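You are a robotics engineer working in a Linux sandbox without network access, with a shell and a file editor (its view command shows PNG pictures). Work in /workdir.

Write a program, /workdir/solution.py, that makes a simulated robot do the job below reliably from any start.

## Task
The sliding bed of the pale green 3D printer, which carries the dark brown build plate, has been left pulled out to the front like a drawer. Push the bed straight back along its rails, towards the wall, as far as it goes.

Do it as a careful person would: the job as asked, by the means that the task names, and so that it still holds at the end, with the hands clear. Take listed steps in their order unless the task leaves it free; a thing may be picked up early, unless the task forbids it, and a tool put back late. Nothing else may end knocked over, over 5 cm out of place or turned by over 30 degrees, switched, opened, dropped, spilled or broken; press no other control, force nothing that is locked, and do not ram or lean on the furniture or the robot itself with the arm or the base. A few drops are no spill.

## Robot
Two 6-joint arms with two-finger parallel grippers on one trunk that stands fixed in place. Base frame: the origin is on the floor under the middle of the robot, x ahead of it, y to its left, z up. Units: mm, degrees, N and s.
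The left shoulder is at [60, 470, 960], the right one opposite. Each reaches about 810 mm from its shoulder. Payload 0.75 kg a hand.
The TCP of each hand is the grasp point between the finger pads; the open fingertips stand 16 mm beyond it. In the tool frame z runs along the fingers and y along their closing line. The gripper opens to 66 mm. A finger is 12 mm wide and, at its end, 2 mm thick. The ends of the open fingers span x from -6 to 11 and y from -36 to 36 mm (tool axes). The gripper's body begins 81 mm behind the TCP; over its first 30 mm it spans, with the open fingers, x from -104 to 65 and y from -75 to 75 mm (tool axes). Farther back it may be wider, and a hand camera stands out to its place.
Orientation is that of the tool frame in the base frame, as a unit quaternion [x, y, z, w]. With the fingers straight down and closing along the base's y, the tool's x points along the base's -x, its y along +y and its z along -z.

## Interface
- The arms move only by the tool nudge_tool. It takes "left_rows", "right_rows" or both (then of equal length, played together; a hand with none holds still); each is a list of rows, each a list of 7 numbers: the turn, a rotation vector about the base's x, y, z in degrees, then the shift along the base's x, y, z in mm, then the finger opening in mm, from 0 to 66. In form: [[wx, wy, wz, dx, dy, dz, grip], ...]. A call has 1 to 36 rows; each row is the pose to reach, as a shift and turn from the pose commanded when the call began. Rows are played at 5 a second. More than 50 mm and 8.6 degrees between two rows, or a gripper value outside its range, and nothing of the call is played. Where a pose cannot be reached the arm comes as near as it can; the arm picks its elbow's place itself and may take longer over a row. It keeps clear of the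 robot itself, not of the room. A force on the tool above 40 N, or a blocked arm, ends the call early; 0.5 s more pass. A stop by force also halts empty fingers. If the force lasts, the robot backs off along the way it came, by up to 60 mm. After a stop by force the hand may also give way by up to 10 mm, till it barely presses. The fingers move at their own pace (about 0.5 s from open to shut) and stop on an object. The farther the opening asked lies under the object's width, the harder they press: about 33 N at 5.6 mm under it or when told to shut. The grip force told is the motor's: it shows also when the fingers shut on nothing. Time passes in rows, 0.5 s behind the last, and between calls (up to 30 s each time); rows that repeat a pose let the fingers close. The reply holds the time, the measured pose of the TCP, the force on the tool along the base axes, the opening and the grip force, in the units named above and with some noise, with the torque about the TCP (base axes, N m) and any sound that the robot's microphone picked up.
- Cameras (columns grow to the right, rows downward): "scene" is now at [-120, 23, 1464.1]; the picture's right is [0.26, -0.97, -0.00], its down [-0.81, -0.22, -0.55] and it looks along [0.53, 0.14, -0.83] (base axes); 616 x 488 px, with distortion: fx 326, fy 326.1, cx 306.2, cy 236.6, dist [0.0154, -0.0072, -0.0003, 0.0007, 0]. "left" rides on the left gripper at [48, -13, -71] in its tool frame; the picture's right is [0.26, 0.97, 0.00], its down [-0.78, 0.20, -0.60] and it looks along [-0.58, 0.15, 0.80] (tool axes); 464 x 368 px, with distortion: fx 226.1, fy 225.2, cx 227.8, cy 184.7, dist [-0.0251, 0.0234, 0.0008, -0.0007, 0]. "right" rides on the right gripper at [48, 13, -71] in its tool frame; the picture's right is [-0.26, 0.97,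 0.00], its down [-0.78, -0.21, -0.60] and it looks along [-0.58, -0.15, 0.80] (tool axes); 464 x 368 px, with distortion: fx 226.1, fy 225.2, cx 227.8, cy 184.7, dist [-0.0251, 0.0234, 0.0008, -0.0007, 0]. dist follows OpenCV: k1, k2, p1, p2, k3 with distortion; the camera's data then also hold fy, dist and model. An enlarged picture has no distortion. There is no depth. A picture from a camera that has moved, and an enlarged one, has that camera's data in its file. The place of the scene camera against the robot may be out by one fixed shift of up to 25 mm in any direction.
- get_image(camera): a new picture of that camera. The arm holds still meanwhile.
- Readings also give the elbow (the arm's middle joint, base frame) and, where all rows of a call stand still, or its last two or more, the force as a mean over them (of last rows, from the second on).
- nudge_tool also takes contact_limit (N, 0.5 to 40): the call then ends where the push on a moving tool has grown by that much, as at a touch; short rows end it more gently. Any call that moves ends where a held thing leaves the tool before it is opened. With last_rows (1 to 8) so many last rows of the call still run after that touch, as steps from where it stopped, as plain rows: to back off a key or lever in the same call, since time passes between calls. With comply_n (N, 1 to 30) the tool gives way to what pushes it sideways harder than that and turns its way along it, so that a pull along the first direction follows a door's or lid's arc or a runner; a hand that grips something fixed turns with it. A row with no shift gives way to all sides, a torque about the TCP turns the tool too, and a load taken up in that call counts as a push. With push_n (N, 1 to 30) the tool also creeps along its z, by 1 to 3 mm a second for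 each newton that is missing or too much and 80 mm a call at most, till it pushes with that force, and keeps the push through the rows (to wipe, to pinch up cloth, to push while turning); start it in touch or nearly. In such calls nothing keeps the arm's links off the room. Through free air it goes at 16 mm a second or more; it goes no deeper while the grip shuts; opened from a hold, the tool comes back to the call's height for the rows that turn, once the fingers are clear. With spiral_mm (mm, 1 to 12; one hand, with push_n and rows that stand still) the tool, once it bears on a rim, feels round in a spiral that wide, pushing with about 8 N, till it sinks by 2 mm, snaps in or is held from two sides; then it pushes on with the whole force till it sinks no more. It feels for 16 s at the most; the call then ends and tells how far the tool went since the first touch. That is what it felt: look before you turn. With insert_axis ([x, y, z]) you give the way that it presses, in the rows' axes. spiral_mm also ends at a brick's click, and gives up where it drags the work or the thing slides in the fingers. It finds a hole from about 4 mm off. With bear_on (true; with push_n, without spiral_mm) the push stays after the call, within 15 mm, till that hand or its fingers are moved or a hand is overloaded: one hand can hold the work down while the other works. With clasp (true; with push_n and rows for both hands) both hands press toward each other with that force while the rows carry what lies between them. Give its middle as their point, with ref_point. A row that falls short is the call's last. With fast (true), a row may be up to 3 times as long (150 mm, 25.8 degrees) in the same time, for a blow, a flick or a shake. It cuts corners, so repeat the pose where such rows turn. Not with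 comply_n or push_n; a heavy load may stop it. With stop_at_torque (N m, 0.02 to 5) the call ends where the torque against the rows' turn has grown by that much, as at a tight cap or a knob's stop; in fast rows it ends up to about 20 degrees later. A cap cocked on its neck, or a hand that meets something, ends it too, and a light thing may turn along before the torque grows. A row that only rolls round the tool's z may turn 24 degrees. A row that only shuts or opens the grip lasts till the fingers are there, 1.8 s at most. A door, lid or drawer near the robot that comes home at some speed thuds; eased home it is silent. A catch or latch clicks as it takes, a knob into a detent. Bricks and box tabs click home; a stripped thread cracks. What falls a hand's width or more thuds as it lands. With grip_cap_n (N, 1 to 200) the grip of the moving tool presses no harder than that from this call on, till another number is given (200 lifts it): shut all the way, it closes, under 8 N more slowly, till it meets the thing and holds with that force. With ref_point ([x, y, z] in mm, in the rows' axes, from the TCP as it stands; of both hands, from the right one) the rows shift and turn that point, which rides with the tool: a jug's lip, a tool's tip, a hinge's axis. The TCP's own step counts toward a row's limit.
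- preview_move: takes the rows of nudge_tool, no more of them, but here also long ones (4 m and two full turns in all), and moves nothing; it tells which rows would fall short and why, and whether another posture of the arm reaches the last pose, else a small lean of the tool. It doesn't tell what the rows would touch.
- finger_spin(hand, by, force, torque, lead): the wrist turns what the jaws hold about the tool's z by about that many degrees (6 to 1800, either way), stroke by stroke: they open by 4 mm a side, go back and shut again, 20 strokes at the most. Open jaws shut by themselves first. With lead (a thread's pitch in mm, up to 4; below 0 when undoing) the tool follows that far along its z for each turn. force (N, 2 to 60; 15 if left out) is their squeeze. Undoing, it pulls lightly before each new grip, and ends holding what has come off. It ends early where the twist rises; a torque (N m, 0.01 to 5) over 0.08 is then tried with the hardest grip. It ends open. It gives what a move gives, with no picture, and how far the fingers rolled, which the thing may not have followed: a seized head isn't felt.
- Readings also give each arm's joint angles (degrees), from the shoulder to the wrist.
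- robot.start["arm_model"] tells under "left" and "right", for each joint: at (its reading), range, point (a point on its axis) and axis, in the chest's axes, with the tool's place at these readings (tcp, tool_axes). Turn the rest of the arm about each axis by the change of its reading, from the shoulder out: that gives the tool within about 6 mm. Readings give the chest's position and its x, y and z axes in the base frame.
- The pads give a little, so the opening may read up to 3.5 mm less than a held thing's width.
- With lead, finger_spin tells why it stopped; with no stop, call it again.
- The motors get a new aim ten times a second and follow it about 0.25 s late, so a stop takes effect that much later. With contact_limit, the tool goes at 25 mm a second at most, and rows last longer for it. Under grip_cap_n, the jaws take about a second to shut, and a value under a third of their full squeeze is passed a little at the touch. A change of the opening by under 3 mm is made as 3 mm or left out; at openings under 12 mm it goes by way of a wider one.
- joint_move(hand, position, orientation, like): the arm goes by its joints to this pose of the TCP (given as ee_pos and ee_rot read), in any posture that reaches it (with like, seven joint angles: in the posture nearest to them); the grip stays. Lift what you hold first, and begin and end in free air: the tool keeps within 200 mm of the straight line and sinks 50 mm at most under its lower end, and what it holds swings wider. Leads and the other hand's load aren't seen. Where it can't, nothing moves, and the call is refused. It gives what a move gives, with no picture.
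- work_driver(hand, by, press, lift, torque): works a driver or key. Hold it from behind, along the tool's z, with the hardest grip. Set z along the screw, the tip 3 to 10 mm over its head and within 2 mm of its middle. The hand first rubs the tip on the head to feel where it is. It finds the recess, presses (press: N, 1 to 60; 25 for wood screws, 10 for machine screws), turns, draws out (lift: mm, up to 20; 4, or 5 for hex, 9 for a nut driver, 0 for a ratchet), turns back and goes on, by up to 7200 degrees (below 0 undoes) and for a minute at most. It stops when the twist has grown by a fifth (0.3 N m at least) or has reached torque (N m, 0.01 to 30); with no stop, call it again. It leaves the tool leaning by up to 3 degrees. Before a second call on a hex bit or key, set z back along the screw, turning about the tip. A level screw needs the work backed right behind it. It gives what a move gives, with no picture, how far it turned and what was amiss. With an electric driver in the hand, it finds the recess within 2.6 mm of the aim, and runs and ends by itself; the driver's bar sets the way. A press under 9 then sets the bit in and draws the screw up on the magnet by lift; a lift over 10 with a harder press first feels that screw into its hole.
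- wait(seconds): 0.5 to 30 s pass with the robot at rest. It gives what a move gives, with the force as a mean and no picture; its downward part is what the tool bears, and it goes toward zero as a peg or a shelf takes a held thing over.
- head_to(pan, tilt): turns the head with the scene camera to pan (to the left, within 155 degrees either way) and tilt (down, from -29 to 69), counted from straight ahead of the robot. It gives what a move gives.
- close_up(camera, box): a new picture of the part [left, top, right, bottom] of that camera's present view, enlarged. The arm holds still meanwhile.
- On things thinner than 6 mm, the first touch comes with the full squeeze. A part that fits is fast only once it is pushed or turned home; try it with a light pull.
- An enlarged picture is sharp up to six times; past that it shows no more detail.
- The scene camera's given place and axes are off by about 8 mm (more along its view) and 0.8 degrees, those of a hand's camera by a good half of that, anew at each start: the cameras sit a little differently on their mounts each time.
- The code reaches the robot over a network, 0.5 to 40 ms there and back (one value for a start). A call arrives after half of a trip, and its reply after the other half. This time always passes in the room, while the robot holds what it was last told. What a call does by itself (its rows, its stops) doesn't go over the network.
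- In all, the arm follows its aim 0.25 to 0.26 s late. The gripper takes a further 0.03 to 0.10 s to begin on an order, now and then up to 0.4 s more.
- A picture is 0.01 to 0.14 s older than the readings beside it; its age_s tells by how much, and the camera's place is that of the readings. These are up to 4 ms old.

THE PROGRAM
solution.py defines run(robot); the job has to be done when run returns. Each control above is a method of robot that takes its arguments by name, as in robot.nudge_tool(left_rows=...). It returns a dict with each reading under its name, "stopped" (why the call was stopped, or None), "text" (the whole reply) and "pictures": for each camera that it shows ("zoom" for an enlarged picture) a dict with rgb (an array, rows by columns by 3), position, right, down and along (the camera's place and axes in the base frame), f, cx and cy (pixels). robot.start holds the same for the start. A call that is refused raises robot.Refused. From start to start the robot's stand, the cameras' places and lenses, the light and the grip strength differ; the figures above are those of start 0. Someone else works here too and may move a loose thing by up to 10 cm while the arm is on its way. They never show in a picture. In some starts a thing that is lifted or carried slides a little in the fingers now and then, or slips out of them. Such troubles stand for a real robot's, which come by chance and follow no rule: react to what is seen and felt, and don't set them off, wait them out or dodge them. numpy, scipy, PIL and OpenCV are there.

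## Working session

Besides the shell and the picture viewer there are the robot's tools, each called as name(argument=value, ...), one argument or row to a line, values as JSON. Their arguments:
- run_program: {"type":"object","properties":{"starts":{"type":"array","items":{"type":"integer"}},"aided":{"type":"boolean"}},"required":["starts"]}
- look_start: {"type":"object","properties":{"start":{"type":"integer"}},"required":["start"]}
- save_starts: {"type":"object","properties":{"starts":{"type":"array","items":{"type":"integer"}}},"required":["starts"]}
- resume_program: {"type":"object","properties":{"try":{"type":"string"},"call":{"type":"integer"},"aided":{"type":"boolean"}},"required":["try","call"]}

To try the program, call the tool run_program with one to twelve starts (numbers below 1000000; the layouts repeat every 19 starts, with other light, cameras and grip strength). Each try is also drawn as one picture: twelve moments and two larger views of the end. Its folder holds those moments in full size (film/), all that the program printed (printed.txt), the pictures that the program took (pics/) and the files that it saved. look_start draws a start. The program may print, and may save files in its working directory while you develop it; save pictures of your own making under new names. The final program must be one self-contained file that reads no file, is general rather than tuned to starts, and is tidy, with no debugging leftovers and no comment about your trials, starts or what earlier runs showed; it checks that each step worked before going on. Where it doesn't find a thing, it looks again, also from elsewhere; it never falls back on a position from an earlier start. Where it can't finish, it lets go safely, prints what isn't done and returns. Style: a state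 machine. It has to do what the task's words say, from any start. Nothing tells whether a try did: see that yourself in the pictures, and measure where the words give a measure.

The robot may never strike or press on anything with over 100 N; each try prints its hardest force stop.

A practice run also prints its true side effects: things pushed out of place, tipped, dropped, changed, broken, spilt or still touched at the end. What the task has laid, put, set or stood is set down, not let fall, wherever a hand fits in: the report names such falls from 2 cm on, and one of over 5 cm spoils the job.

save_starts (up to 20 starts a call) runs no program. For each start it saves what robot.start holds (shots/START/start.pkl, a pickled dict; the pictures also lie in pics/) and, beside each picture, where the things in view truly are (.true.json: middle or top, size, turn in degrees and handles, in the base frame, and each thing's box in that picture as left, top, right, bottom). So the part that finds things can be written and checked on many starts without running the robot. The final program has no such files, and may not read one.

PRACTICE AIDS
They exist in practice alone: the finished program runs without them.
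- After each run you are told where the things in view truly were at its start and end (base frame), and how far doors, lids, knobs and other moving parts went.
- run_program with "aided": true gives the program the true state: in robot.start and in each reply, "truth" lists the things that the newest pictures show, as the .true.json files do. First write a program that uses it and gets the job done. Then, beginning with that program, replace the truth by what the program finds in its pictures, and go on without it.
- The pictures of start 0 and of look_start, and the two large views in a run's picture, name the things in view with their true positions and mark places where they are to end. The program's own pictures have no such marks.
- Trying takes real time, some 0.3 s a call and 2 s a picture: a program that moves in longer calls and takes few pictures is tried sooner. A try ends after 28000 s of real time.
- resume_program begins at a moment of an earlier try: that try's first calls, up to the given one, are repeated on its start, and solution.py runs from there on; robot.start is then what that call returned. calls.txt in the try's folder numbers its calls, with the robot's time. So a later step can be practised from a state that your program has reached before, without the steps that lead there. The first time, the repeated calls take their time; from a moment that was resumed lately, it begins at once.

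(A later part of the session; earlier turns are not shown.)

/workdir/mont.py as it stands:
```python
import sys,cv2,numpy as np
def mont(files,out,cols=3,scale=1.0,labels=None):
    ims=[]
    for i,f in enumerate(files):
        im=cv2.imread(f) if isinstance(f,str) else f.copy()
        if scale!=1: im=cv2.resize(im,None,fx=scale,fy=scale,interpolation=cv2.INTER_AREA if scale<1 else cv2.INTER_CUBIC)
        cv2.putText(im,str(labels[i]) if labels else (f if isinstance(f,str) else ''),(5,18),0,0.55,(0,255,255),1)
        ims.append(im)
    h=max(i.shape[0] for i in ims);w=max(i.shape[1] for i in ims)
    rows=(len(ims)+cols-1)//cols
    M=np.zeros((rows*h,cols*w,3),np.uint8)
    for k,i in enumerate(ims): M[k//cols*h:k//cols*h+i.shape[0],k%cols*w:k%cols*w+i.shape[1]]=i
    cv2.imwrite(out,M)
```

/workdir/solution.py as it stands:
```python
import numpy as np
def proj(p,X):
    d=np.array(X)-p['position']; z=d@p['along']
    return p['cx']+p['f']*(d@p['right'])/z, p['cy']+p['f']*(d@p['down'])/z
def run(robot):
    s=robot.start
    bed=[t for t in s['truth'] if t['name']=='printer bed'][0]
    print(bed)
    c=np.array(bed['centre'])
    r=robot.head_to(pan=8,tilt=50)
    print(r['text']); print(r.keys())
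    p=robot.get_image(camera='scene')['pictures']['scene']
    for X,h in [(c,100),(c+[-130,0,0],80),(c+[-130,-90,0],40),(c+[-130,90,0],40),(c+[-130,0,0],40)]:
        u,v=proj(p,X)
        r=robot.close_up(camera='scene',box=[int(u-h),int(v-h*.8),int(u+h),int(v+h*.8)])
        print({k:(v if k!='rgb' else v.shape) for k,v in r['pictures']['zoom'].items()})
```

run_program(
  starts=[5],
  aided=true,
)

```text
start 5: the program ran to its end; ended at 1 s after 7 calls; force stops 0; side effects: dry tube1 is still touched; printer bed was not taken as far as it goes; picture: runs/002_start5/film.png
truly, at the start (base frame, mm): printer bed middle [415.0, 106.0, 836.0], slid to -50.0 (shut -50.0, open 160.0); dryer tube middle [447.0, -168.0, 1182.0]; filament spool middle [435.0, -266.0, 951.0], turned -90.0 degrees; printer park key middle [300.0, -113.0, 845.0], slid to -0.0 (shut 0.0, open 2.0); printer heat key middle [300.0, -93.0, 845.0], slid to -0.0 (shut 0.0, open 2.0); printer model key middle [300.0, -73.0, 845.0], slid to -0.0 (shut 0.0, open 2.0); left feeder spindle middle [493.0, -223.0, 1184.0], turned to -0.0 degrees (shut 0.0, open 360.0); printer print key middle [300.0, -53.0, 845.0], slid to -0.0 (shut 0.0, open 2.0); outer left roller middle [496.0, -214.0, 860.0], turned to -0.6 degrees (shut 0.0, open 360.0); dryer tube middle [546.0, -201.0, 1195.0]; feed tube middle [479.0, -109.0, 1287.0]; print head middle [558.0, 51.0, 1119.0], slid to -0.0 (shut -180.0, open 75.0); filament feeder middle [486.0, -289.0, 1222.0], turned -97.0 degrees; printer power switch middle [470.0, -48.0, 794.0], turned to 14.0 degrees (shut -14.0, open 14.0); dryer door middle [381.0, -393.0, 958.0], turned to 0.0 degrees (shut 0.0, open 92.0); left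 unload key middle [402.0, -243.0, 1299.0], slid to -0.0 (shut 0.0, open 2.0)
truly, at the end (base frame, mm): printer bed middle [415.0, 106.0, 836.0], slid to -50.0 (shut -50.0, open 160.0); dryer tube middle [447.0, -169.0, 1183.0]; filament spool middle [435.0, -266.0, 951.0], turned -90.0 degrees; printer park key middle [300.0, -113.0, 845.0], slid to -0.0 (shut 0.0, open 2.0); printer heat key middle [300.0, -93.0, 845.0], slid to -0.0 (shut 0.0, open 2.0); printer model key middle [300.0, -73.0, 845.0], slid to -0.0 (shut 0.0, open 2.0); left feeder spindle middle [493.0, -223.0, 1184.0], turned to -0.0 degrees (shut 0.0, open 360.0); printer print key middle [300.0, -53.0, 845.0], slid to -0.0 (shut 0.0, open 2.0); outer left roller middle [496.0, -214.0, 860.0], turned to -0.6 degrees (shut 0.0, open 360.0); dryer tube middle [546.0, -201.0, 1195.0]; feed tube middle [479.0, -109.0, 1287.0]; print head middle [558.0, 51.0, 1119.0], slid to -0.0 (shut -180.0, open 75.0); filament feeder middle [486.0, -289.0, 1222.0], turned -97.0 degrees; printer power switch middle [470.0, -48.0, 794.0], turned to 14.0 degrees (shut -14.0, open 14.0); dryer door middle [381.0, -393.0, 958.0], turned to 0.0 degrees (shut 0.0, open 92.0); left unload key middle [402.0, -243.0, 1299.0], slid to -0.0 (shut 0.0, open 2.0)
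truly, parts that move: printer bed slides from -50 (shut) to 160 (open) mm: -50 at the start, -50 to -50 on the way, -50 at the end; printer park key slides from 0 (shut) to 2 (open) mm: -0 at the start, -0 to -0 on the way, -0 at the end; printer heat key slides from 0 (shut) to 2 (open) mm: -0 at the start, -0 to -0 on the way, -0 at the end; printer model key slides from 0 (shut) to 2 (open) mm: -0 at the start, -0 to -0 on the way, -0 at the end; left feeder spindle turns from 0 (shut) to 360 (open) degrees: -0 at the start, -0 to -0 on the way, -0 at the end; printer print key slides from 0 (shut) to 2 (open) mm: -0 at the start, -0 to -0 on the way, -0 at the end; outer left roller turns from 0 (shut) to 360 (open) degrees: -0.6 at the start, -0.6 to -0.6 on the way, -0.6 at the end; print head slides from -180 (shut) to 75 (open) mm: -0 at the start, -0 to -0 on the way, -0 at the end
-50.0, 'shut_open': [-50.0, 160.0]}
time: 1.2
left_ee_pos: [307.4, 174.6, 1120.2]
left_ee_rot: [0.002, 1.0, 0.003, -0.005]
left_contact_force: [-0.7, 0.4, -1.7]
left_moment: [-0.04, -0.14, 0.04]
left_grip_width: 66.0
left_grip_force: 0.0
left_joint angles: [49.9, 7.0, 0.0, 69.6, 0.3, 104.0, 49.8]
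left_elbow: [121.8, 397.2, 1250.1]
right_ee_pos: [363.2, -120.5, 1043.9]
right_ee_rot: [0.126, 0.992, -0.006, 0.01]
right_contact_force: [-0.5, -1.7, 0.3]
right_moment: [0.44, -0.23, -0.22]
right_grip_width: 66.0
right_grip_force: 0.0
right_joint angles: [49.6, 21.1, 0.0, 64.2, -1.3, 94.8, 64.0]
right_elbow: [165.9, -345.9, 1218.9]
chest position: [-0.3, -0.0, 959.9]
chest axes: [[1.0, 0.0, 0.0001], [0.0, 1.0, 0.0001], [-0.0001, -0.0001, 1.0]]
head pan, tilt: [7.9, 50.1]
dict_keys(['stopped', 'text', 'time', 'left_ee_pos', 'left_ee_rot', 'left_contact_force', 'left_moment', 'left_grip_width', 'left_grip_force', 'left_joint angles', 'left_elbow', 'right_ee_pos', 'right_ee_rot', 'right_contact_force', 'right_moment', 'right_grip_width', 'right_grip_force', 'right_joint angles', 'right_elbow', 'chest position', 'chest axes', 'head pan, tilt', 'truth', 'pictures'])
{'position': array([-108.4,   13.6, 1474.7]), 'right': array([ 1.379e-01, -9.905e-01, -1.000e-04]), 'down': array([-0.7598, -0.1057, -0.6415]), 'along': array([ 0.6354,  0.0885, -0.7671]), 'f': 900.7, 'cx': 330.0, 'cy': 242.5, 'age_s': 0.082, 'rgb': (488, 616, 3)}
{'position': array([-108.4,   13.6, 1474.7]), 'right': array([ 1.379e-01, -9.905e-01, -1.000e-04]), 'down': array([-0.7598, -0.1057, -0.6415]), 'along': array([ 0.6354,  0.0885, -0.7671]), 'f': 1126.3, 'cx': 365.8, 'cy': 93.7, 'age_s': 0.098, 'rgb': (488, 616, 3)}
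{'position': array([-108.4,   13.6, 1474.7]), 'right': array([ 1.379e-01, -9.904e-01, -1.000e-04]), 'down': array([-0.7598, -0.1057, -0.6415]), 'along': array([ 0.6354,  0.0885, -0.7671]), 'f': 2254.0, 'cx': 156.9, 'cy': -87.3, 'age_s': 0.095, 'rgb': (488, 616, 3)}
{'position': array([-108.4,   13.6, 1474.7]), 'right': array([ 1.379e-01, -9.904e-01, -1.000e-04]), 'down': array([-0.7598, -0.1057, -0.6415]), 'along': array([ 0.6354,  0.0885, -0.7671]), 'f': 2251.0, 'cx': 690.2, 'cy': -25.9, 'age_s': 0.068, 'rgb': (488, 616, 3)}
{'position': array([-108.4,   13.6, 1474.7]), 'right': array([ 1.379e-01, -9.904e-01, -1.000e-04]), 'down': array([-0.7598, -0.1057, -0.6415]), 'along': array([ 0.6354,  0.0885, -0.7671]), 'f': 2251.0, 'cx': 423.6, 'cy': -56.2, 'age_s': 0.098, 'rgb': (488, 616, 3)}
```

```bash
cd /workdir; ls runs/002_start5 runs/002_start5/*/; cat runs/002_start5/calls.txt; python3 -c "
from mont import *
import glob
mont(sorted(glob.glob('runs/002_start5/pics/*zoom*.png')),'viz/a.png')
"
```

```text
runs/002_start5:
calls.txt
film
film.png
pics
printed.txt
solution.py

runs/002_start5/film/:
00_0s.png
01_0s.png
02_0s.png
03_1s.png
04_1s.png
05_1s.png
06_1s.png
07_1s.png
08_1s.png
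09_1s.png
10_1s.png
11_1s.png

runs/002_start5/pics/:
000_left.json
000_left.png
000_right.json
000_right.png
000_scene.json
000_scene.png
002_scene.json
002_scene.png
003_zoom.json
003_zoom.png
004_zoom.json
004_zoom.png
005_zoom.json
005_zoom.png
006_zoom.json
006_zoom.png
007_zoom.json
007_zoom.png
1 1.2 s head_to
2 1.2 s get_image
3 1.2 s close_up
4 1.3 s close_up
5 1.3 s close_up
6 1.4 s close_up
7 1.4 s close_up
```

View /workdir/viz/a.png

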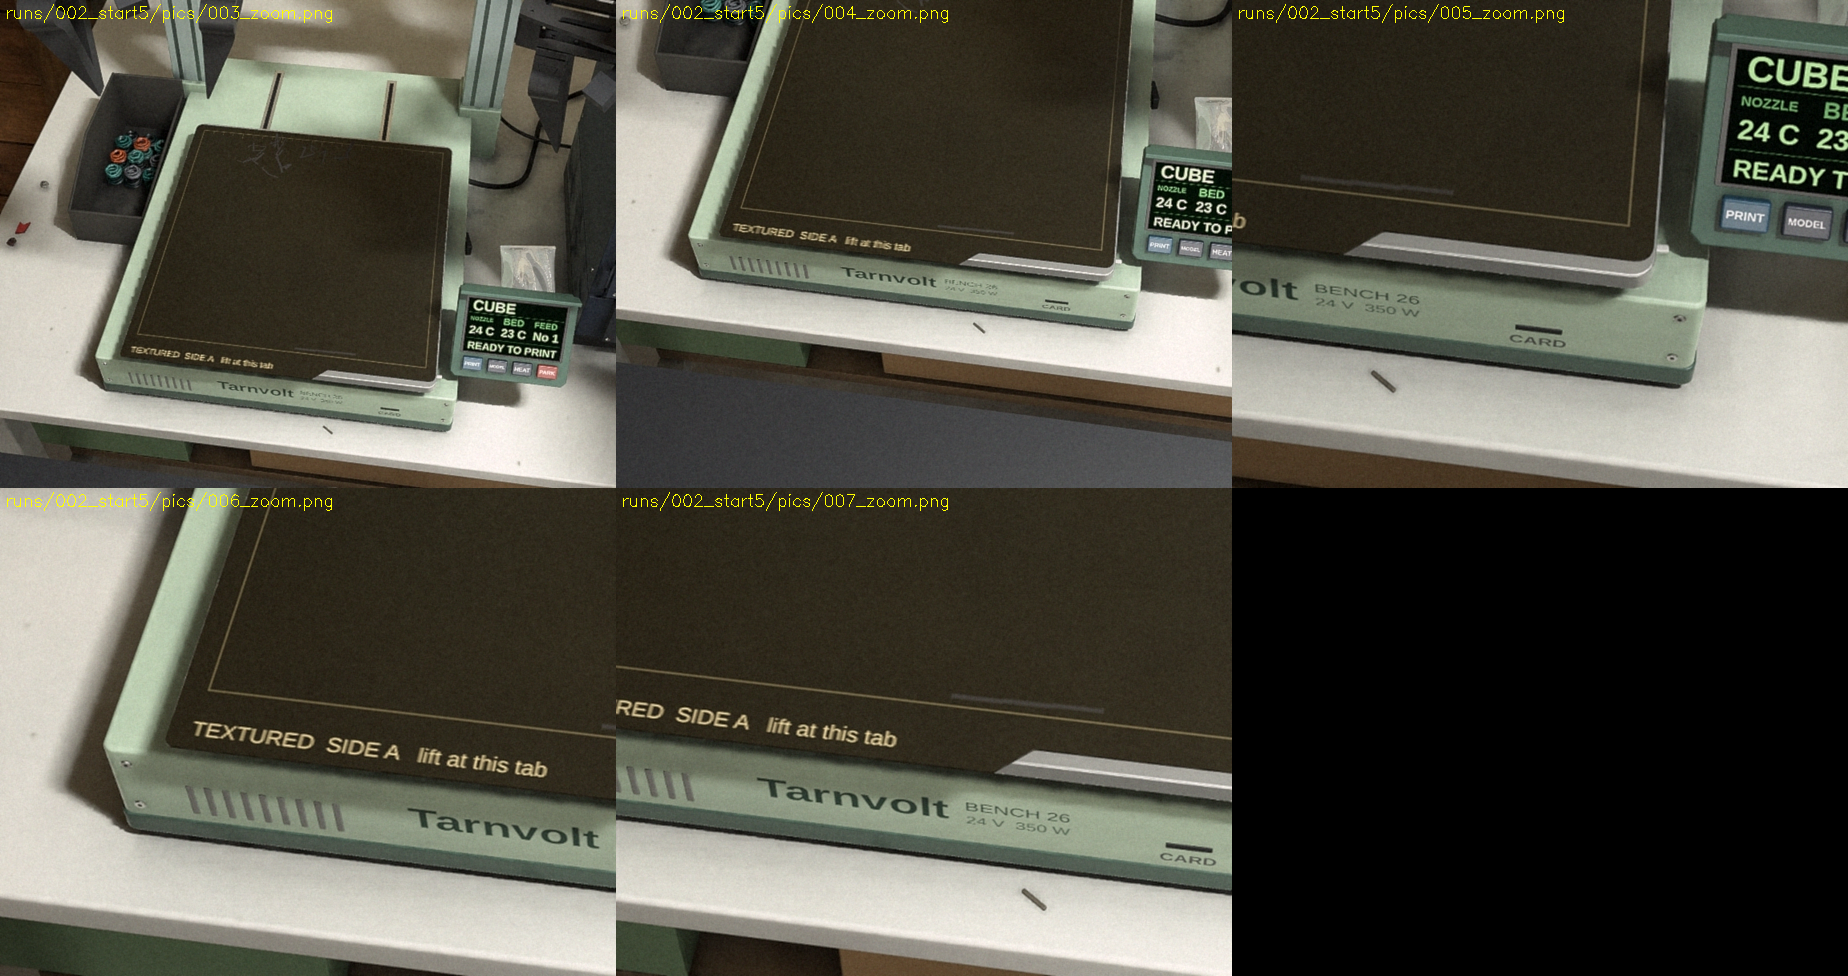

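View /workdir/runs/002_start5/film.png

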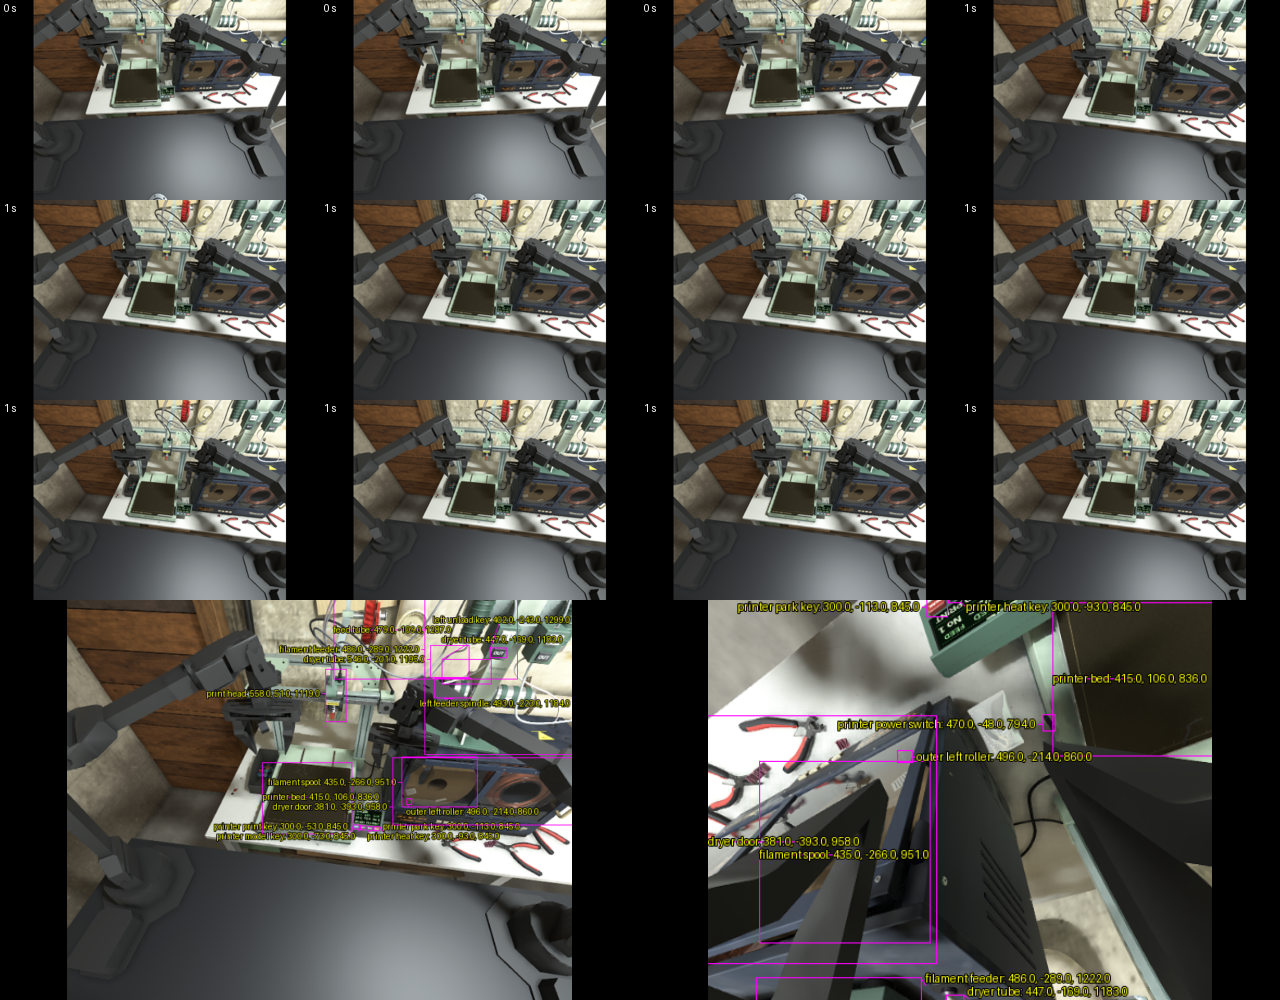

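```bash
cd /workdir; cat > lib.py <<'E'
import numpy as np
from scipy.spatial.transform import Rotation as Rot
def proj(p,X):
    d=np.array(X)-p['position']; z=d@p['along']
    return p['cx']+p['f']*(d@p['right'])/z, p['cy']+p['f']*(d@p['down'])/z
DOWN=Rot.from_quat([0,1,0,0])
def ori(tilt=0,yaw=0):
    return Rot.from_euler('z',yaw,degrees=True)*Rot.from_euler('y',-tilt,degrees=True)*DOWN
class B:
    def __init__(s,robot): s.r=robot; s.last=robot.start
    def pos(s,h): return np.array(s.last[h+'_ee_pos'])
    def rot(s,h): return Rot.from_quat(s.last[h+'_ee_rot'])
    def rows(s,h,p,R,grip,step=25,astep=6):
        d=np.array(p)-s.pos(h); w=np.degrees((R*s.rot(h).inv()).as_rotvec()) if R is not None else np.zeros(3)
        n=int(max(1,np.ceil(np.linalg.norm(d)/step),np.ceil(np.linalg.norm(w)/astep)))
        return [[*map(float,w*k/n),*map(float,d*k/n),grip] for k in range(1,n+1)]
    def go(s,h,p,R=None,grip=0,step=25,**kw):
        rows=s.rows(h,p,R,grip,step)
        s.last=s.r.nudge_tool(**{h+'_rows':rows},**kw)
        e=np.degrees((R*s.rot(h).inv()).as_rotvec()) if R is not None else None
        print(h,'to',np.round(p),'at',s.pos(h),'roterr',None if e is None else e.round(1),'F',s.last[h+'_contact_force'],'stop',s.last['stopped'],'t',s.last['time'],'q',s.last[h+'_joint angles'])
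        t=s.last['text']; i=t.find('time:')
        if i>0: print('   >>',t[:i])
        return s.last
    def zoom(s,X,h,cam='scene'):
        p=s.r.get_image(camera=cam)['pictures'][cam]
        u,v=proj(p,X)
        return s.r.close_up(camera=cam,box=[int(u-h),int(v-h*.8),int(u+h),int(v+h*.8)])
E
cat > body.py <<'E'
def run(robot):
    b=B(robot)
    bed=[t for t in robot.start['truth'] if t['name']=='printer bed'][0]
    H=np.array(bed['handles'][0])
    robot.head_to(pan=5,tilt=55)
    p=b.pos('right')
    r=b.go('right',[200,p[1]-20,p[2]+10],None,66)
    print(r['text'],r['pictures'].keys() if 'pictures' in r else None)
    b.go('right',[170,-300,1100],ori(),66)
    b.go('left',[230,250,1080],ori(),0)
    b.zoom(H+[130,90,0],130)
    robot.get_image(camera='left')
    b.go('left',H+[-15,0,150],ori(),0)
    b.zoom(H+[0,0,150],130)
    robot.get_image(camera='left')
    b.go('left',H+[-15,0,80],ori(),0)
    robot.get_image(camera='left')
    b.go('left',H+[-20,0,45],ori(),0)
    b.zoom(H+[0,0,50],70)
    robot.get_image(camera='left')
    for t in [0,10,20]:
        print(robot.preview_move(left_rows=b.rows('left',H+[-20,0,5],ori(t),0))['text'])
        print(robot.preview_move(left_rows=b.rows('left',H+[-70,0,5],ori(t),0))['text'])
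    b.go('right',[190,-220,1000],ori(40,80),66)
    robot.get_image(camera='right')
    robot.get_image(camera='scene')
E
cat lib.py body.py > solution.py
```

```text
(no output)
```

run_program(
  starts=[5],
  aided=true,
)

```text
start 5: the program ran to its end; ended at 16 s after 26 calls; force stops 0; side effects: printer bed was not taken as far as it goes; picture: runs/003_start5/film.png
truly, at the start (base frame, mm): printer bed middle [415.0, 106.0, 836.0], slid to -50.0 (shut -50.0, open 160.0); dryer tube middle [447.0, -168.0, 1182.0]; filament spool middle [435.0, -266.0, 951.0], turned -90.0 degrees; printer park key middle [300.0, -113.0, 845.0], slid to -0.0 (shut 0.0, open 2.0); printer heat key middle [300.0, -93.0, 845.0], slid to -0.0 (shut 0.0, open 2.0); printer model key middle [300.0, -73.0, 845.0], slid to -0.0 (shut 0.0, open 2.0); left feeder spindle middle [493.0, -223.0, 1184.0], turned to -0.0 degrees (shut 0.0, open 360.0); printer print key middle [300.0, -53.0, 845.0], slid to -0.0 (shut 0.0, open 2.0); outer left roller middle [496.0, -214.0, 860.0], turned to -0.6 degrees (shut 0.0, open 360.0); dryer tube middle [546.0, -201.0, 1195.0]; feed tube middle [479.0, -109.0, 1287.0]; print head middle [558.0, 51.0, 1119.0], slid to -0.0 (shut -180.0, open 75.0); filament feeder middle [486.0, -289.0, 1222.0], turned -97.0 degrees; printer power switch middle [470.0, -48.0, 794.0], turned to 14.0 degrees (shut -14.0, open 14.0); dryer door middle [381.0, -393.0, 958.0], turned to 0.0 degrees (shut 0.0, open 92.0); left unload key middle [402.0, -243.0, 1299.0], slid to -0.0 (shut 0.0, open 2.0)
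truly, at the end (base frame, mm): printer bed middle [415.0, 106.0, 836.0], slid to -50.0 (shut -50.0, open 160.0); printer print key middle [300.0, -53.0, 845.0], slid to -0.0 (shut 0.0, open 2.0); filament offcut middle [300.0, -26.0, 819.0], turned -85.0 degrees; printer model key middle [300.0, -73.0, 845.0], slid to -0.0 (shut 0.0, open 2.0); printer heat key middle [300.0, -93.0, 845.0], slid to -0.0 (shut 0.0, open 2.0); filament snippet middle [269.0, 62.0, 761.0], turned -125.0 degrees; printer park key middle [300.0, -113.0, 845.0], slid to -0.0 (shut 0.0, open 2.0); textured build plate middle [408.0, 105.0, 845.0], turned -90.0 degrees; printer power switch middle [470.0, -48.0, 794.0], turned to 14.0 degrees (shut -14.0, open 14.0); filament spool middle [435.0, -266.0, 951.0], turned -90.0 degrees; dryer door middle [381.0, -393.0, 958.0], turned to 0.0 degrees (shut 0.0, open 92.0); small zip bag middle [457.0, -111.0, 765.0], turned -90.0 degrees; end nippers handle middle [300.0, -396.0, 766.0], turned to -0.0 degrees (shut 0.0, open 28.0); dryer tube middle [439.0, -168.0, 1182.0]; support scrap middle [371.0, -330.0, 765.0], turned -102.0 degrees; outer left roller middle [496.0, -214.0, 860.0], turned to -0.6 degrees (shut 0.0, open 360.0)
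truly, parts that move: printer bed slides from -50 (shut) to 160 (open) mm: -50 at the start, -50 to -50 on the way, -50 at the end; printer park key slides from 0 (shut) to 2 (open) mm: -0 at the start, -0 to -0 on the way, -0 at the end; printer heat key slides from 0 (shut) to 2 (open) mm: -0 at the start, -0 to -0 on the way, -0 at the end; printer model key slides from 0 (shut) to 2 (open) mm: -0 at the start, -0 to -0 on the way, -0 at the end; left feeder spindle turns from 0 (shut) to 360 (open) degrees: -0 at the start, -0 to -0 on the way, -0 at the end; printer print key slides from 0 (shut) to 2 (open) mm: -0 at the start, -0 to -0 on the way, -0 at the end; outer left roller turns from 0 (shut) to 360 (open) degrees: -0.6 at the start, -0.6 to -0.6 on the way, -0.6 at the end; print head slides from -180 (shut) to 75 (open) mm: -0 at the start, -0 to -0 on the way, -0 at the end
right to [ 200. -140. 1054.] at [ 201.  -138.9 1054. ] roterr None F [6.4, 14.4, 5.5] stop None t 3.1 q [67.8, 0.7, 0.0, 90.3, -1.6, 89.9, 81.4]
time: 3.1
left_ee_pos: [307.4, 174.7, 1120.2]
left_ee_rot: [0.002, 1.0, 0.003, -0.005]
left_contact_force: [-0.8, -0.1, -0.8]
left_moment: [-0.04, -0.19, 0.02]
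left_grip_width: 66.0
left_grip_force: 0.0
left_joint angles: [49.9, 7.0, 0.0, 69.6, 0.3, 104.0, 49.8]
left_elbow: [121.8, 397.2, 1250.1]
right_ee_pos: [201.0, -138.9, 1054.0]
right_ee_rot: [0.119, 0.993, -0.012, 0.012]
right_contact_force: [6.4, 14.4, 5.5]
right_moment: [-0.25, 0.19, 0.02]
right_grip_width: 66.0
right_grip_force: 0.0
right_joint angles: [67.8, 0.7, 0.0, 90.3, -1.6, 89.9, 81.4]
right_elbow: [84.0, -410.9, 1258.9]
right joints allow a turn about the tool's z of: [90.0, -250.0]
chest position: [-0.2, 0.1, 959.9]
chest axes: [[1.0, 0.0, 0.0], [0.0, 1.0, 0.0], [0.0, 0.0, 1.0]]
head pan, tilt: [5.0, 55.1] dict_keys([])
right to [ 170 -300 1100] at [ 170.9 -296.4 1106. ] roterr [-1.1 -0.1  0.2] F [3.7, 8.6, 6.2] stop None t 5.0 q [56.7, -28.7, 0.0, 108.4, 0.8, 99.5, 57.0]
left to [ 230  250 1080] at [ 230.8  250.9 1080.1] roterr [-0.6 -0.5  0.2] F [7.5, -7.2, 6.4] stop None t 6.5 q [52.1, -14.8, 0.0, 102.0, 0.0, 93.6, 51.9]
left to [258.  10. 990.] at [256.2  14.6 989.7] roterr [ 0.5  0.8 -0.1] F [-6.3, 18.4, -6.0] stop None t 9.4 q [66.9, 27.9, 0.0, 63.5, -0.5, 87.8, 67.0]
left to [258.  10. 920.] at [256.6  10.  925.7] roterr [ 0.3  0.5 -0.1] F [1.2, -2.9, 5.5] stop None t 10.6 q [67.0, 30.9, 0.0, 70.9, -0.2, 77.9, 67.1]
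left to [253.  10. 885.] at [253.9   8.9 884.7] roterr [-0.2 -0.2 -0.1] F [2.6, -2.6, 5.6] stop None t 11.6 q [67.1, 33.6, 0.0, 74.3, 0.2, 72.3, 67.1]
every row is in reach
every row is in reach
every row is in reach
every row is in reach
every row is in reach
every row is in reach
right to [ 190 -220 1000] at [ 186.8 -224.1 1003.8] roterr [-0.2 -0.2 -0.9] F [-1.6, -0.2, 7.5] stop None t 15.6 q [47.9, -36.2, 0.0, 141.8, 31.0, 43.6, -49.9]
```

```bash
cd /workdir; python3 -c "
from mont import *
import glob
f=sorted(glob.glob('runs/003_start5/pics/*.png'))[3:]
print(f)
mont([x for x in f if 'left' in x or 'right' in x],'viz/a.png',scale=1.35)
mont([x for x in f if 'zoom' in x]+[f[-1]],'viz/b.png',cols=2,scale=1.3)
"
```

```text
['runs/003_start5/pics/006_scene.png', 'runs/003_start5/pics/007_zoom.png', 'runs/003_start5/pics/008_left.png', 'runs/003_start5/pics/010_scene.png', 'runs/003_start5/pics/011_zoom.png', 'runs/003_start5/pics/012_left.png', 'runs/003_start5/pics/014_left.png', 'runs/003_start5/pics/016_scene.png', 'runs/003_start5/pics/017_zoom.png', 'runs/003_start5/pics/018_left.png', 'runs/003_start5/pics/026_right.png', 'runs/003_start5/pics/027_scene.png']
```

View /workdir/viz/a.png

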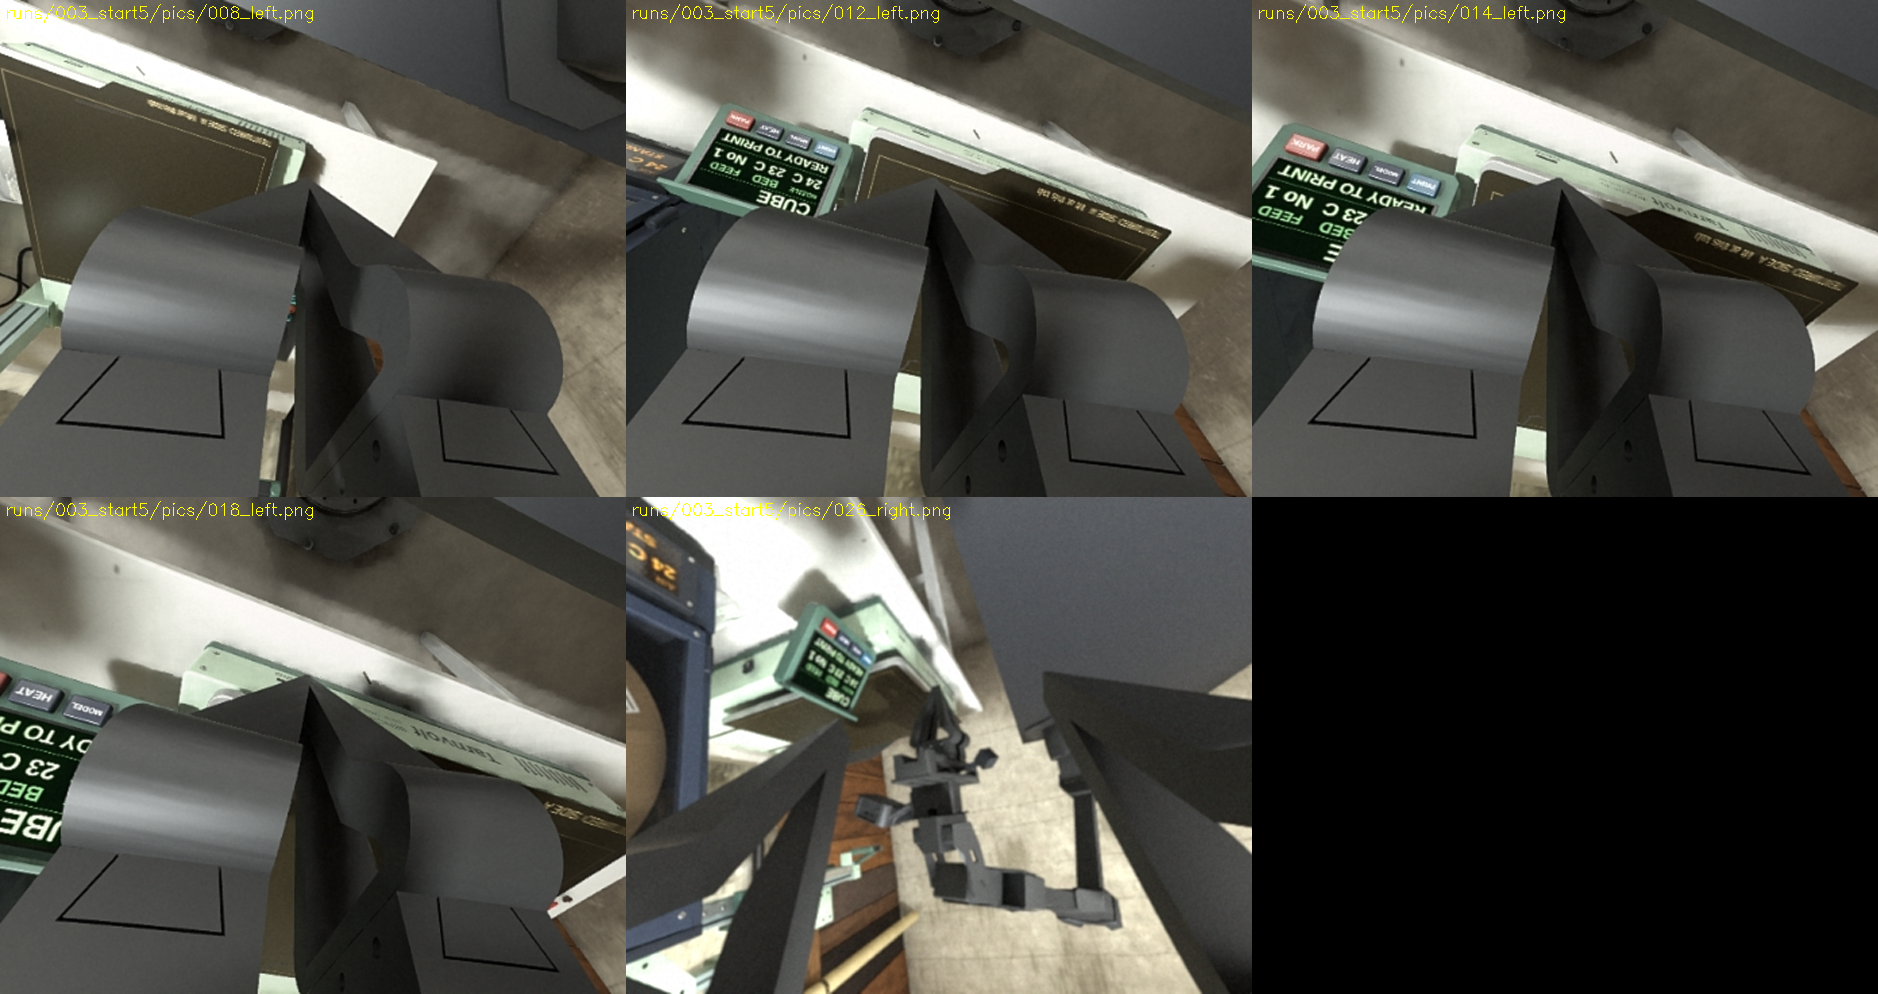

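View /workdir/viz/b.png

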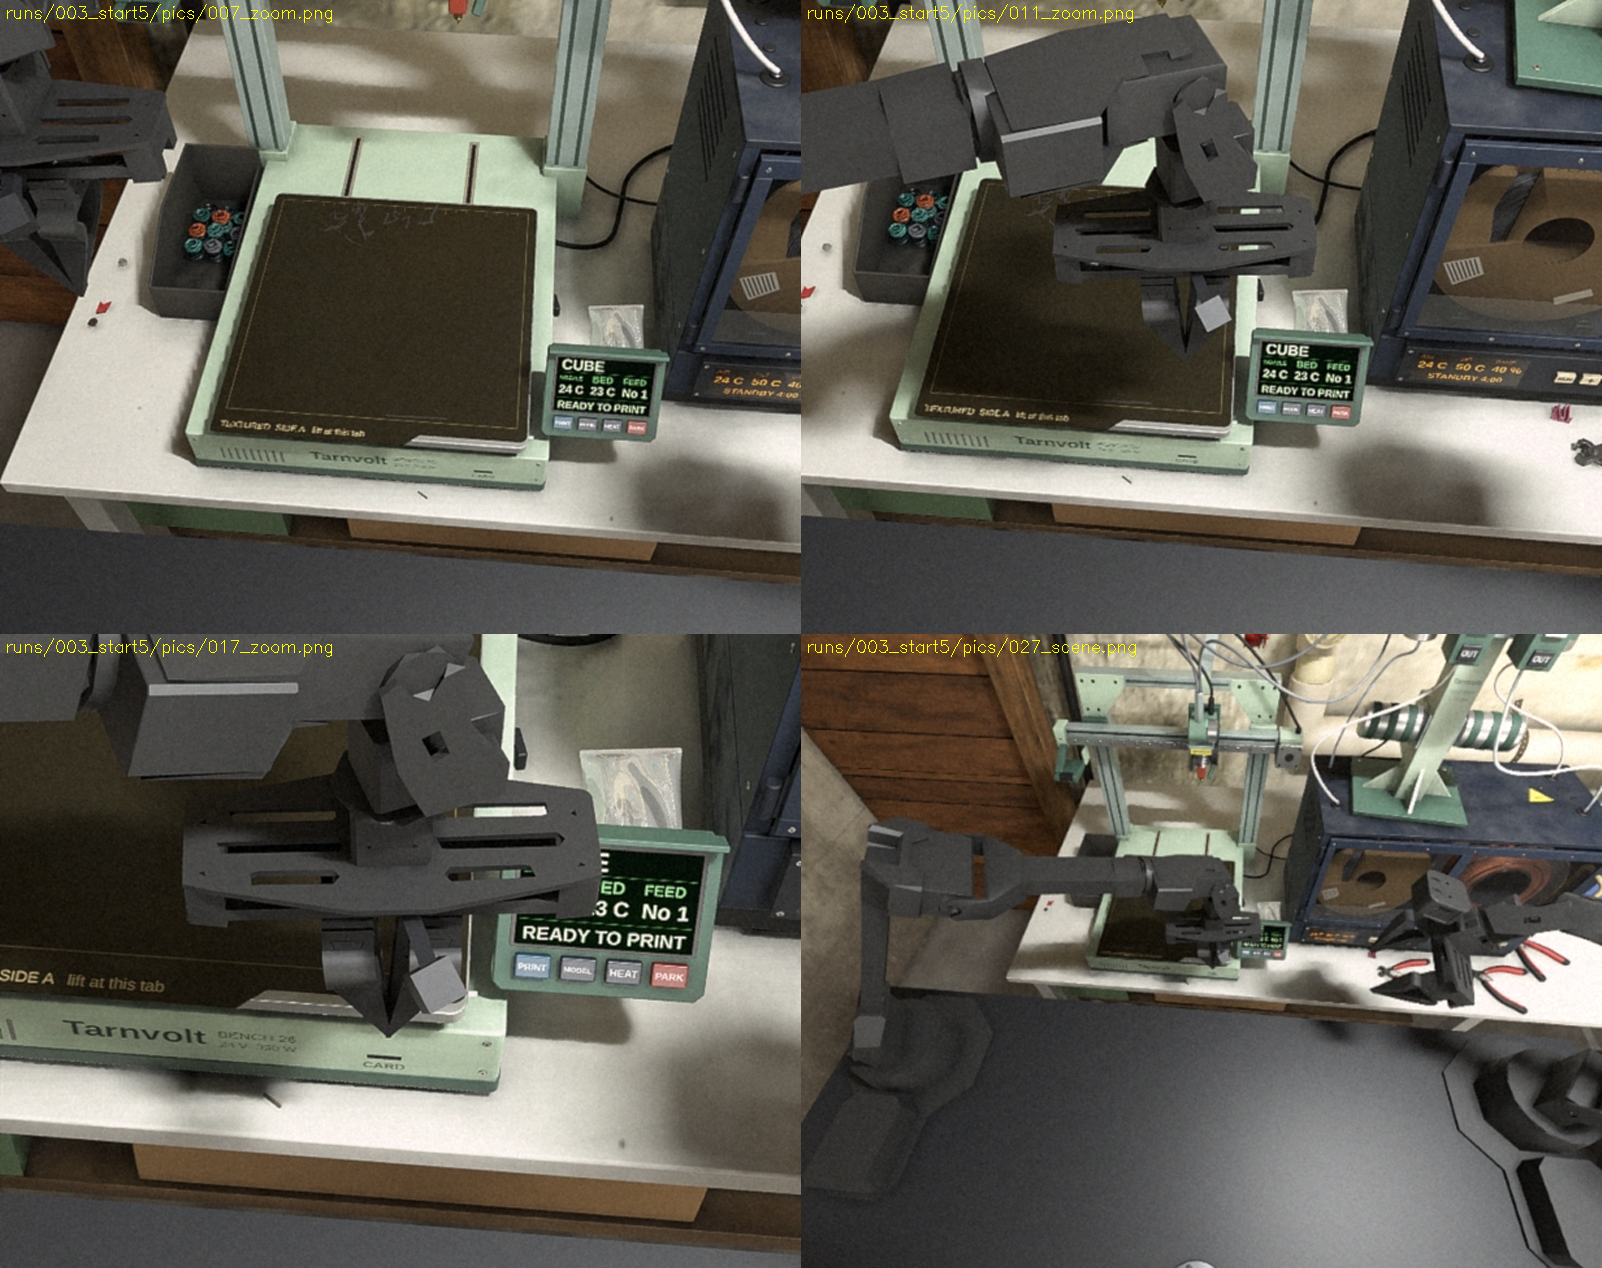

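```bash
cd /workdir; cat > util.py <<'E'
import json,cv2,numpy as np
def load(f):
    d=json.load(open(f.replace('.png','.json')))
    for k in ['position','right','down','along','dist']:
        if k in d: d[k]=np.array(d[k],float)
    d['rgb']=cv2.imread(f)[:,:,::-1].copy()
    return d
def project(p,X):
    X=np.asarray(X,float); d=X-p['position']; z=d@p['along']; x=d@p['right']/z; y=d@p['down']/z
    if 'dist' in p:
        k1,k2,p1,p2,k3=p['dist']; r=x*x+y*y; s=1+k1*r+k2*r*r+k3*r**3
        x,y=x*s+2*p1*x*y+p2*(r+2*x*x), y*s+p1*(r+2*y*y)+2*p2*x*y
    return np.stack([p['cx']+p['f']*x,p['cy']+p.get('fy',p['f'])*y],-1)
def rect(p,z,x0,x1,y0,y1,s=2):
    xs=np.arange(x1,x0,-1/s); ys=np.arange(y1,y0,-1/s)
    X,Y=np.meshgrid(xs,ys,indexing='ij')
    uv=project(p,np.stack([X,Y,np.full_like(X,z)],-1)).astype(np.float32)
    im=cv2.remap(p['rgb'],uv[...,0],uv[...,1],cv2.INTER_CUBIC)[:,:,::-1].copy()
    return im
def grid(im,x1,y1,s,step=20):
    for x in range(int(x1//step*step),int(x1-im.shape[0]/s),-step):
        r=int((x1-x)*s); cv2.line(im,(0,r),(12,r),(0,0,255),1); cv2.putText(im,str(x),(14,r+4),0,.35,(0,0,255))
    for y in range(int(y1//step*step),int(y1-im.shape[1]/s),-step):
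        c=int((y1-y)*s); cv2.line(im,(c,0),(c,12),(0,0,255),1); cv2.putText(im,str(y),(c-8,24),0,.35,(0,0,255))
    return im
E
python3 -c "
from util import *
p=load('runs/002_start5/pics/003_zoom.png')
im=rect(p,845,220,600,-80,300,2.6)
cv2.imwrite('viz/a.png',grid(im,600,300,2.6))
p=load('runs/003_start5/pics/027_scene.png')
def ray(p,u,v,z):
    d=p['along']+p['right']*(u-p['cx'])/p['f']+p['down']*(v-p['cy'])/p['f']; return p['position']+d*(z-p['position'][2])/d[2]
for z in (870,890,900): print(ray(p,(1200-801)/1.3,(1014-634)/1.3,z))
"
```

```text
[152.97544532  29.66640844 870.        ]
[143.98901188  28.93983538 890.        ]
[139.49579516  28.57654886 900.        ]
```

View /workdir/viz/a.png

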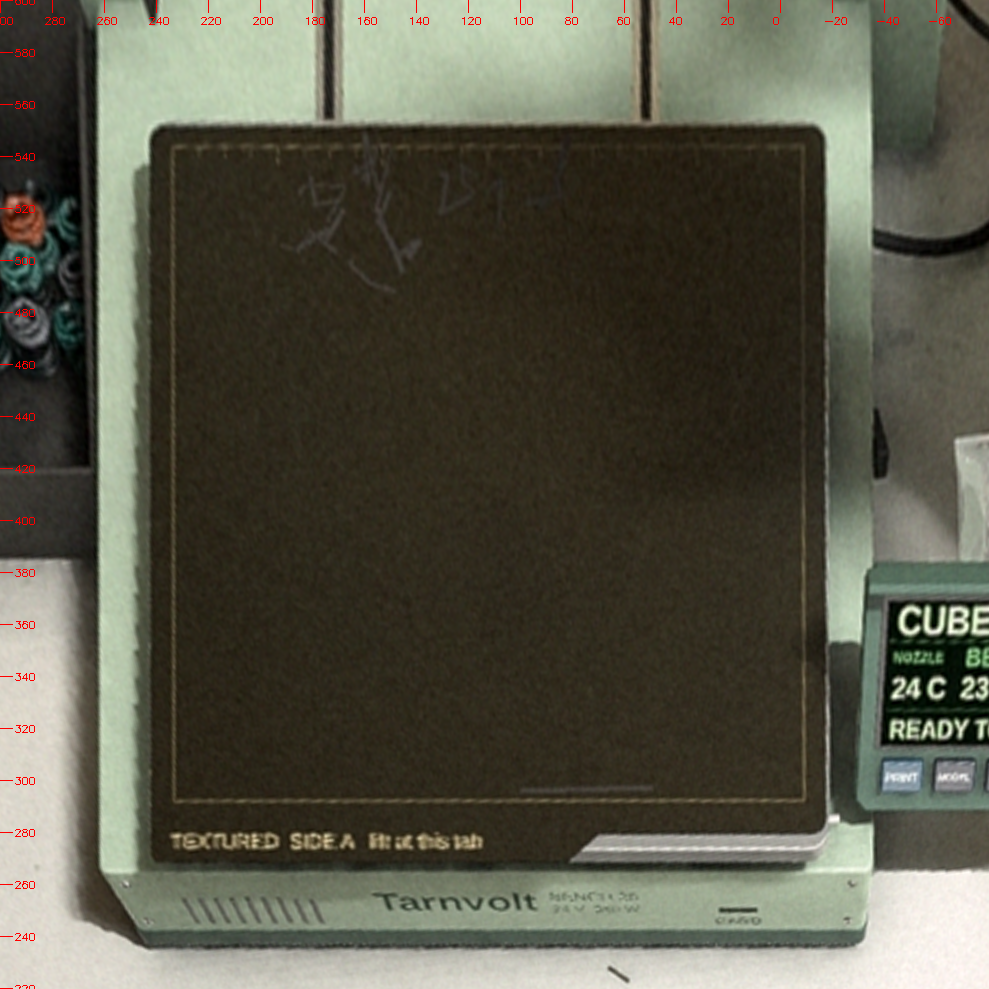

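```bash
cd /workdir; cat > body.py <<'E'
def bednow(r):
    t=[t for t in r['truth'] if t['name']=='printer bed']
    return t[0]['now'] if t else None
def run(robot):
    b=B(robot)
    bed=[t for t in robot.start['truth'] if t['name']=='printer bed'][0]
    H=np.array(bed['handles'][0])+[0,12,0]
    robot.head_to(pan=5,tilt=55)
    p=b.pos('right')
    r=b.go('right',[190,p[1]-20,p[2]+10],None,66)
    b.go('right',[170,-300,1100],ori(),66)
    b.go('left',[210,280,1080],ori(),66)
    b.zoom(H+[130,90,0],130)
    for d,t in [([20,60,180],0),([40,60,130],0),([-10,30,130],0),([-10,0,80],0),([-20,0,45],0)]:
        b.go('left',H+d,ori(t),66)
        robot.get_image(camera='left')
    b.go('left',H+[-25,0,45],ori(),0)
    b.go('left',H+[-25,0,5],ori(),0,contact_limit=15)
    b.go('left',H+[-25,0,5],ori(),0,contact_limit=15)
    robot.get_image(camera='left')
    b.zoom(H,60)
    for x in [5,35,65,95,125,155,185,200,215,230]:
        t=np.clip((x-20)/130,0,1)*25
        R=ori(t); tip=H+[x,0,-11]
        r=b.go('left',tip-16*R.apply([0,0,1]),R,0,step=8,contact_limit=20)
        print('   bed',bednow(r), 'tip',(b.pos('left')+16*b.rot('left').apply([0,0,1])).round(1))
        if r['stopped']: print(r['text'])
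        if x in (5,95,185,230): b.zoom(H+[x,0,20],70)
    robot.get_image(camera='scene')
    robot.get_image(camera='left')
    r=b.go('left',b.pos('left')+[-40,0,10],None,0)
    r=b.go('left',b.pos('left')+[-30,0,80],None,66)
    robot.get_image(camera='left')
    b.go('left',[210,280,1080],ori(),66)
    r=b.zoom(H+[230,90,0],130)
    print(bednow(r))
E
cat lib.py body.py > solution.py
```

```text
(no output)
```

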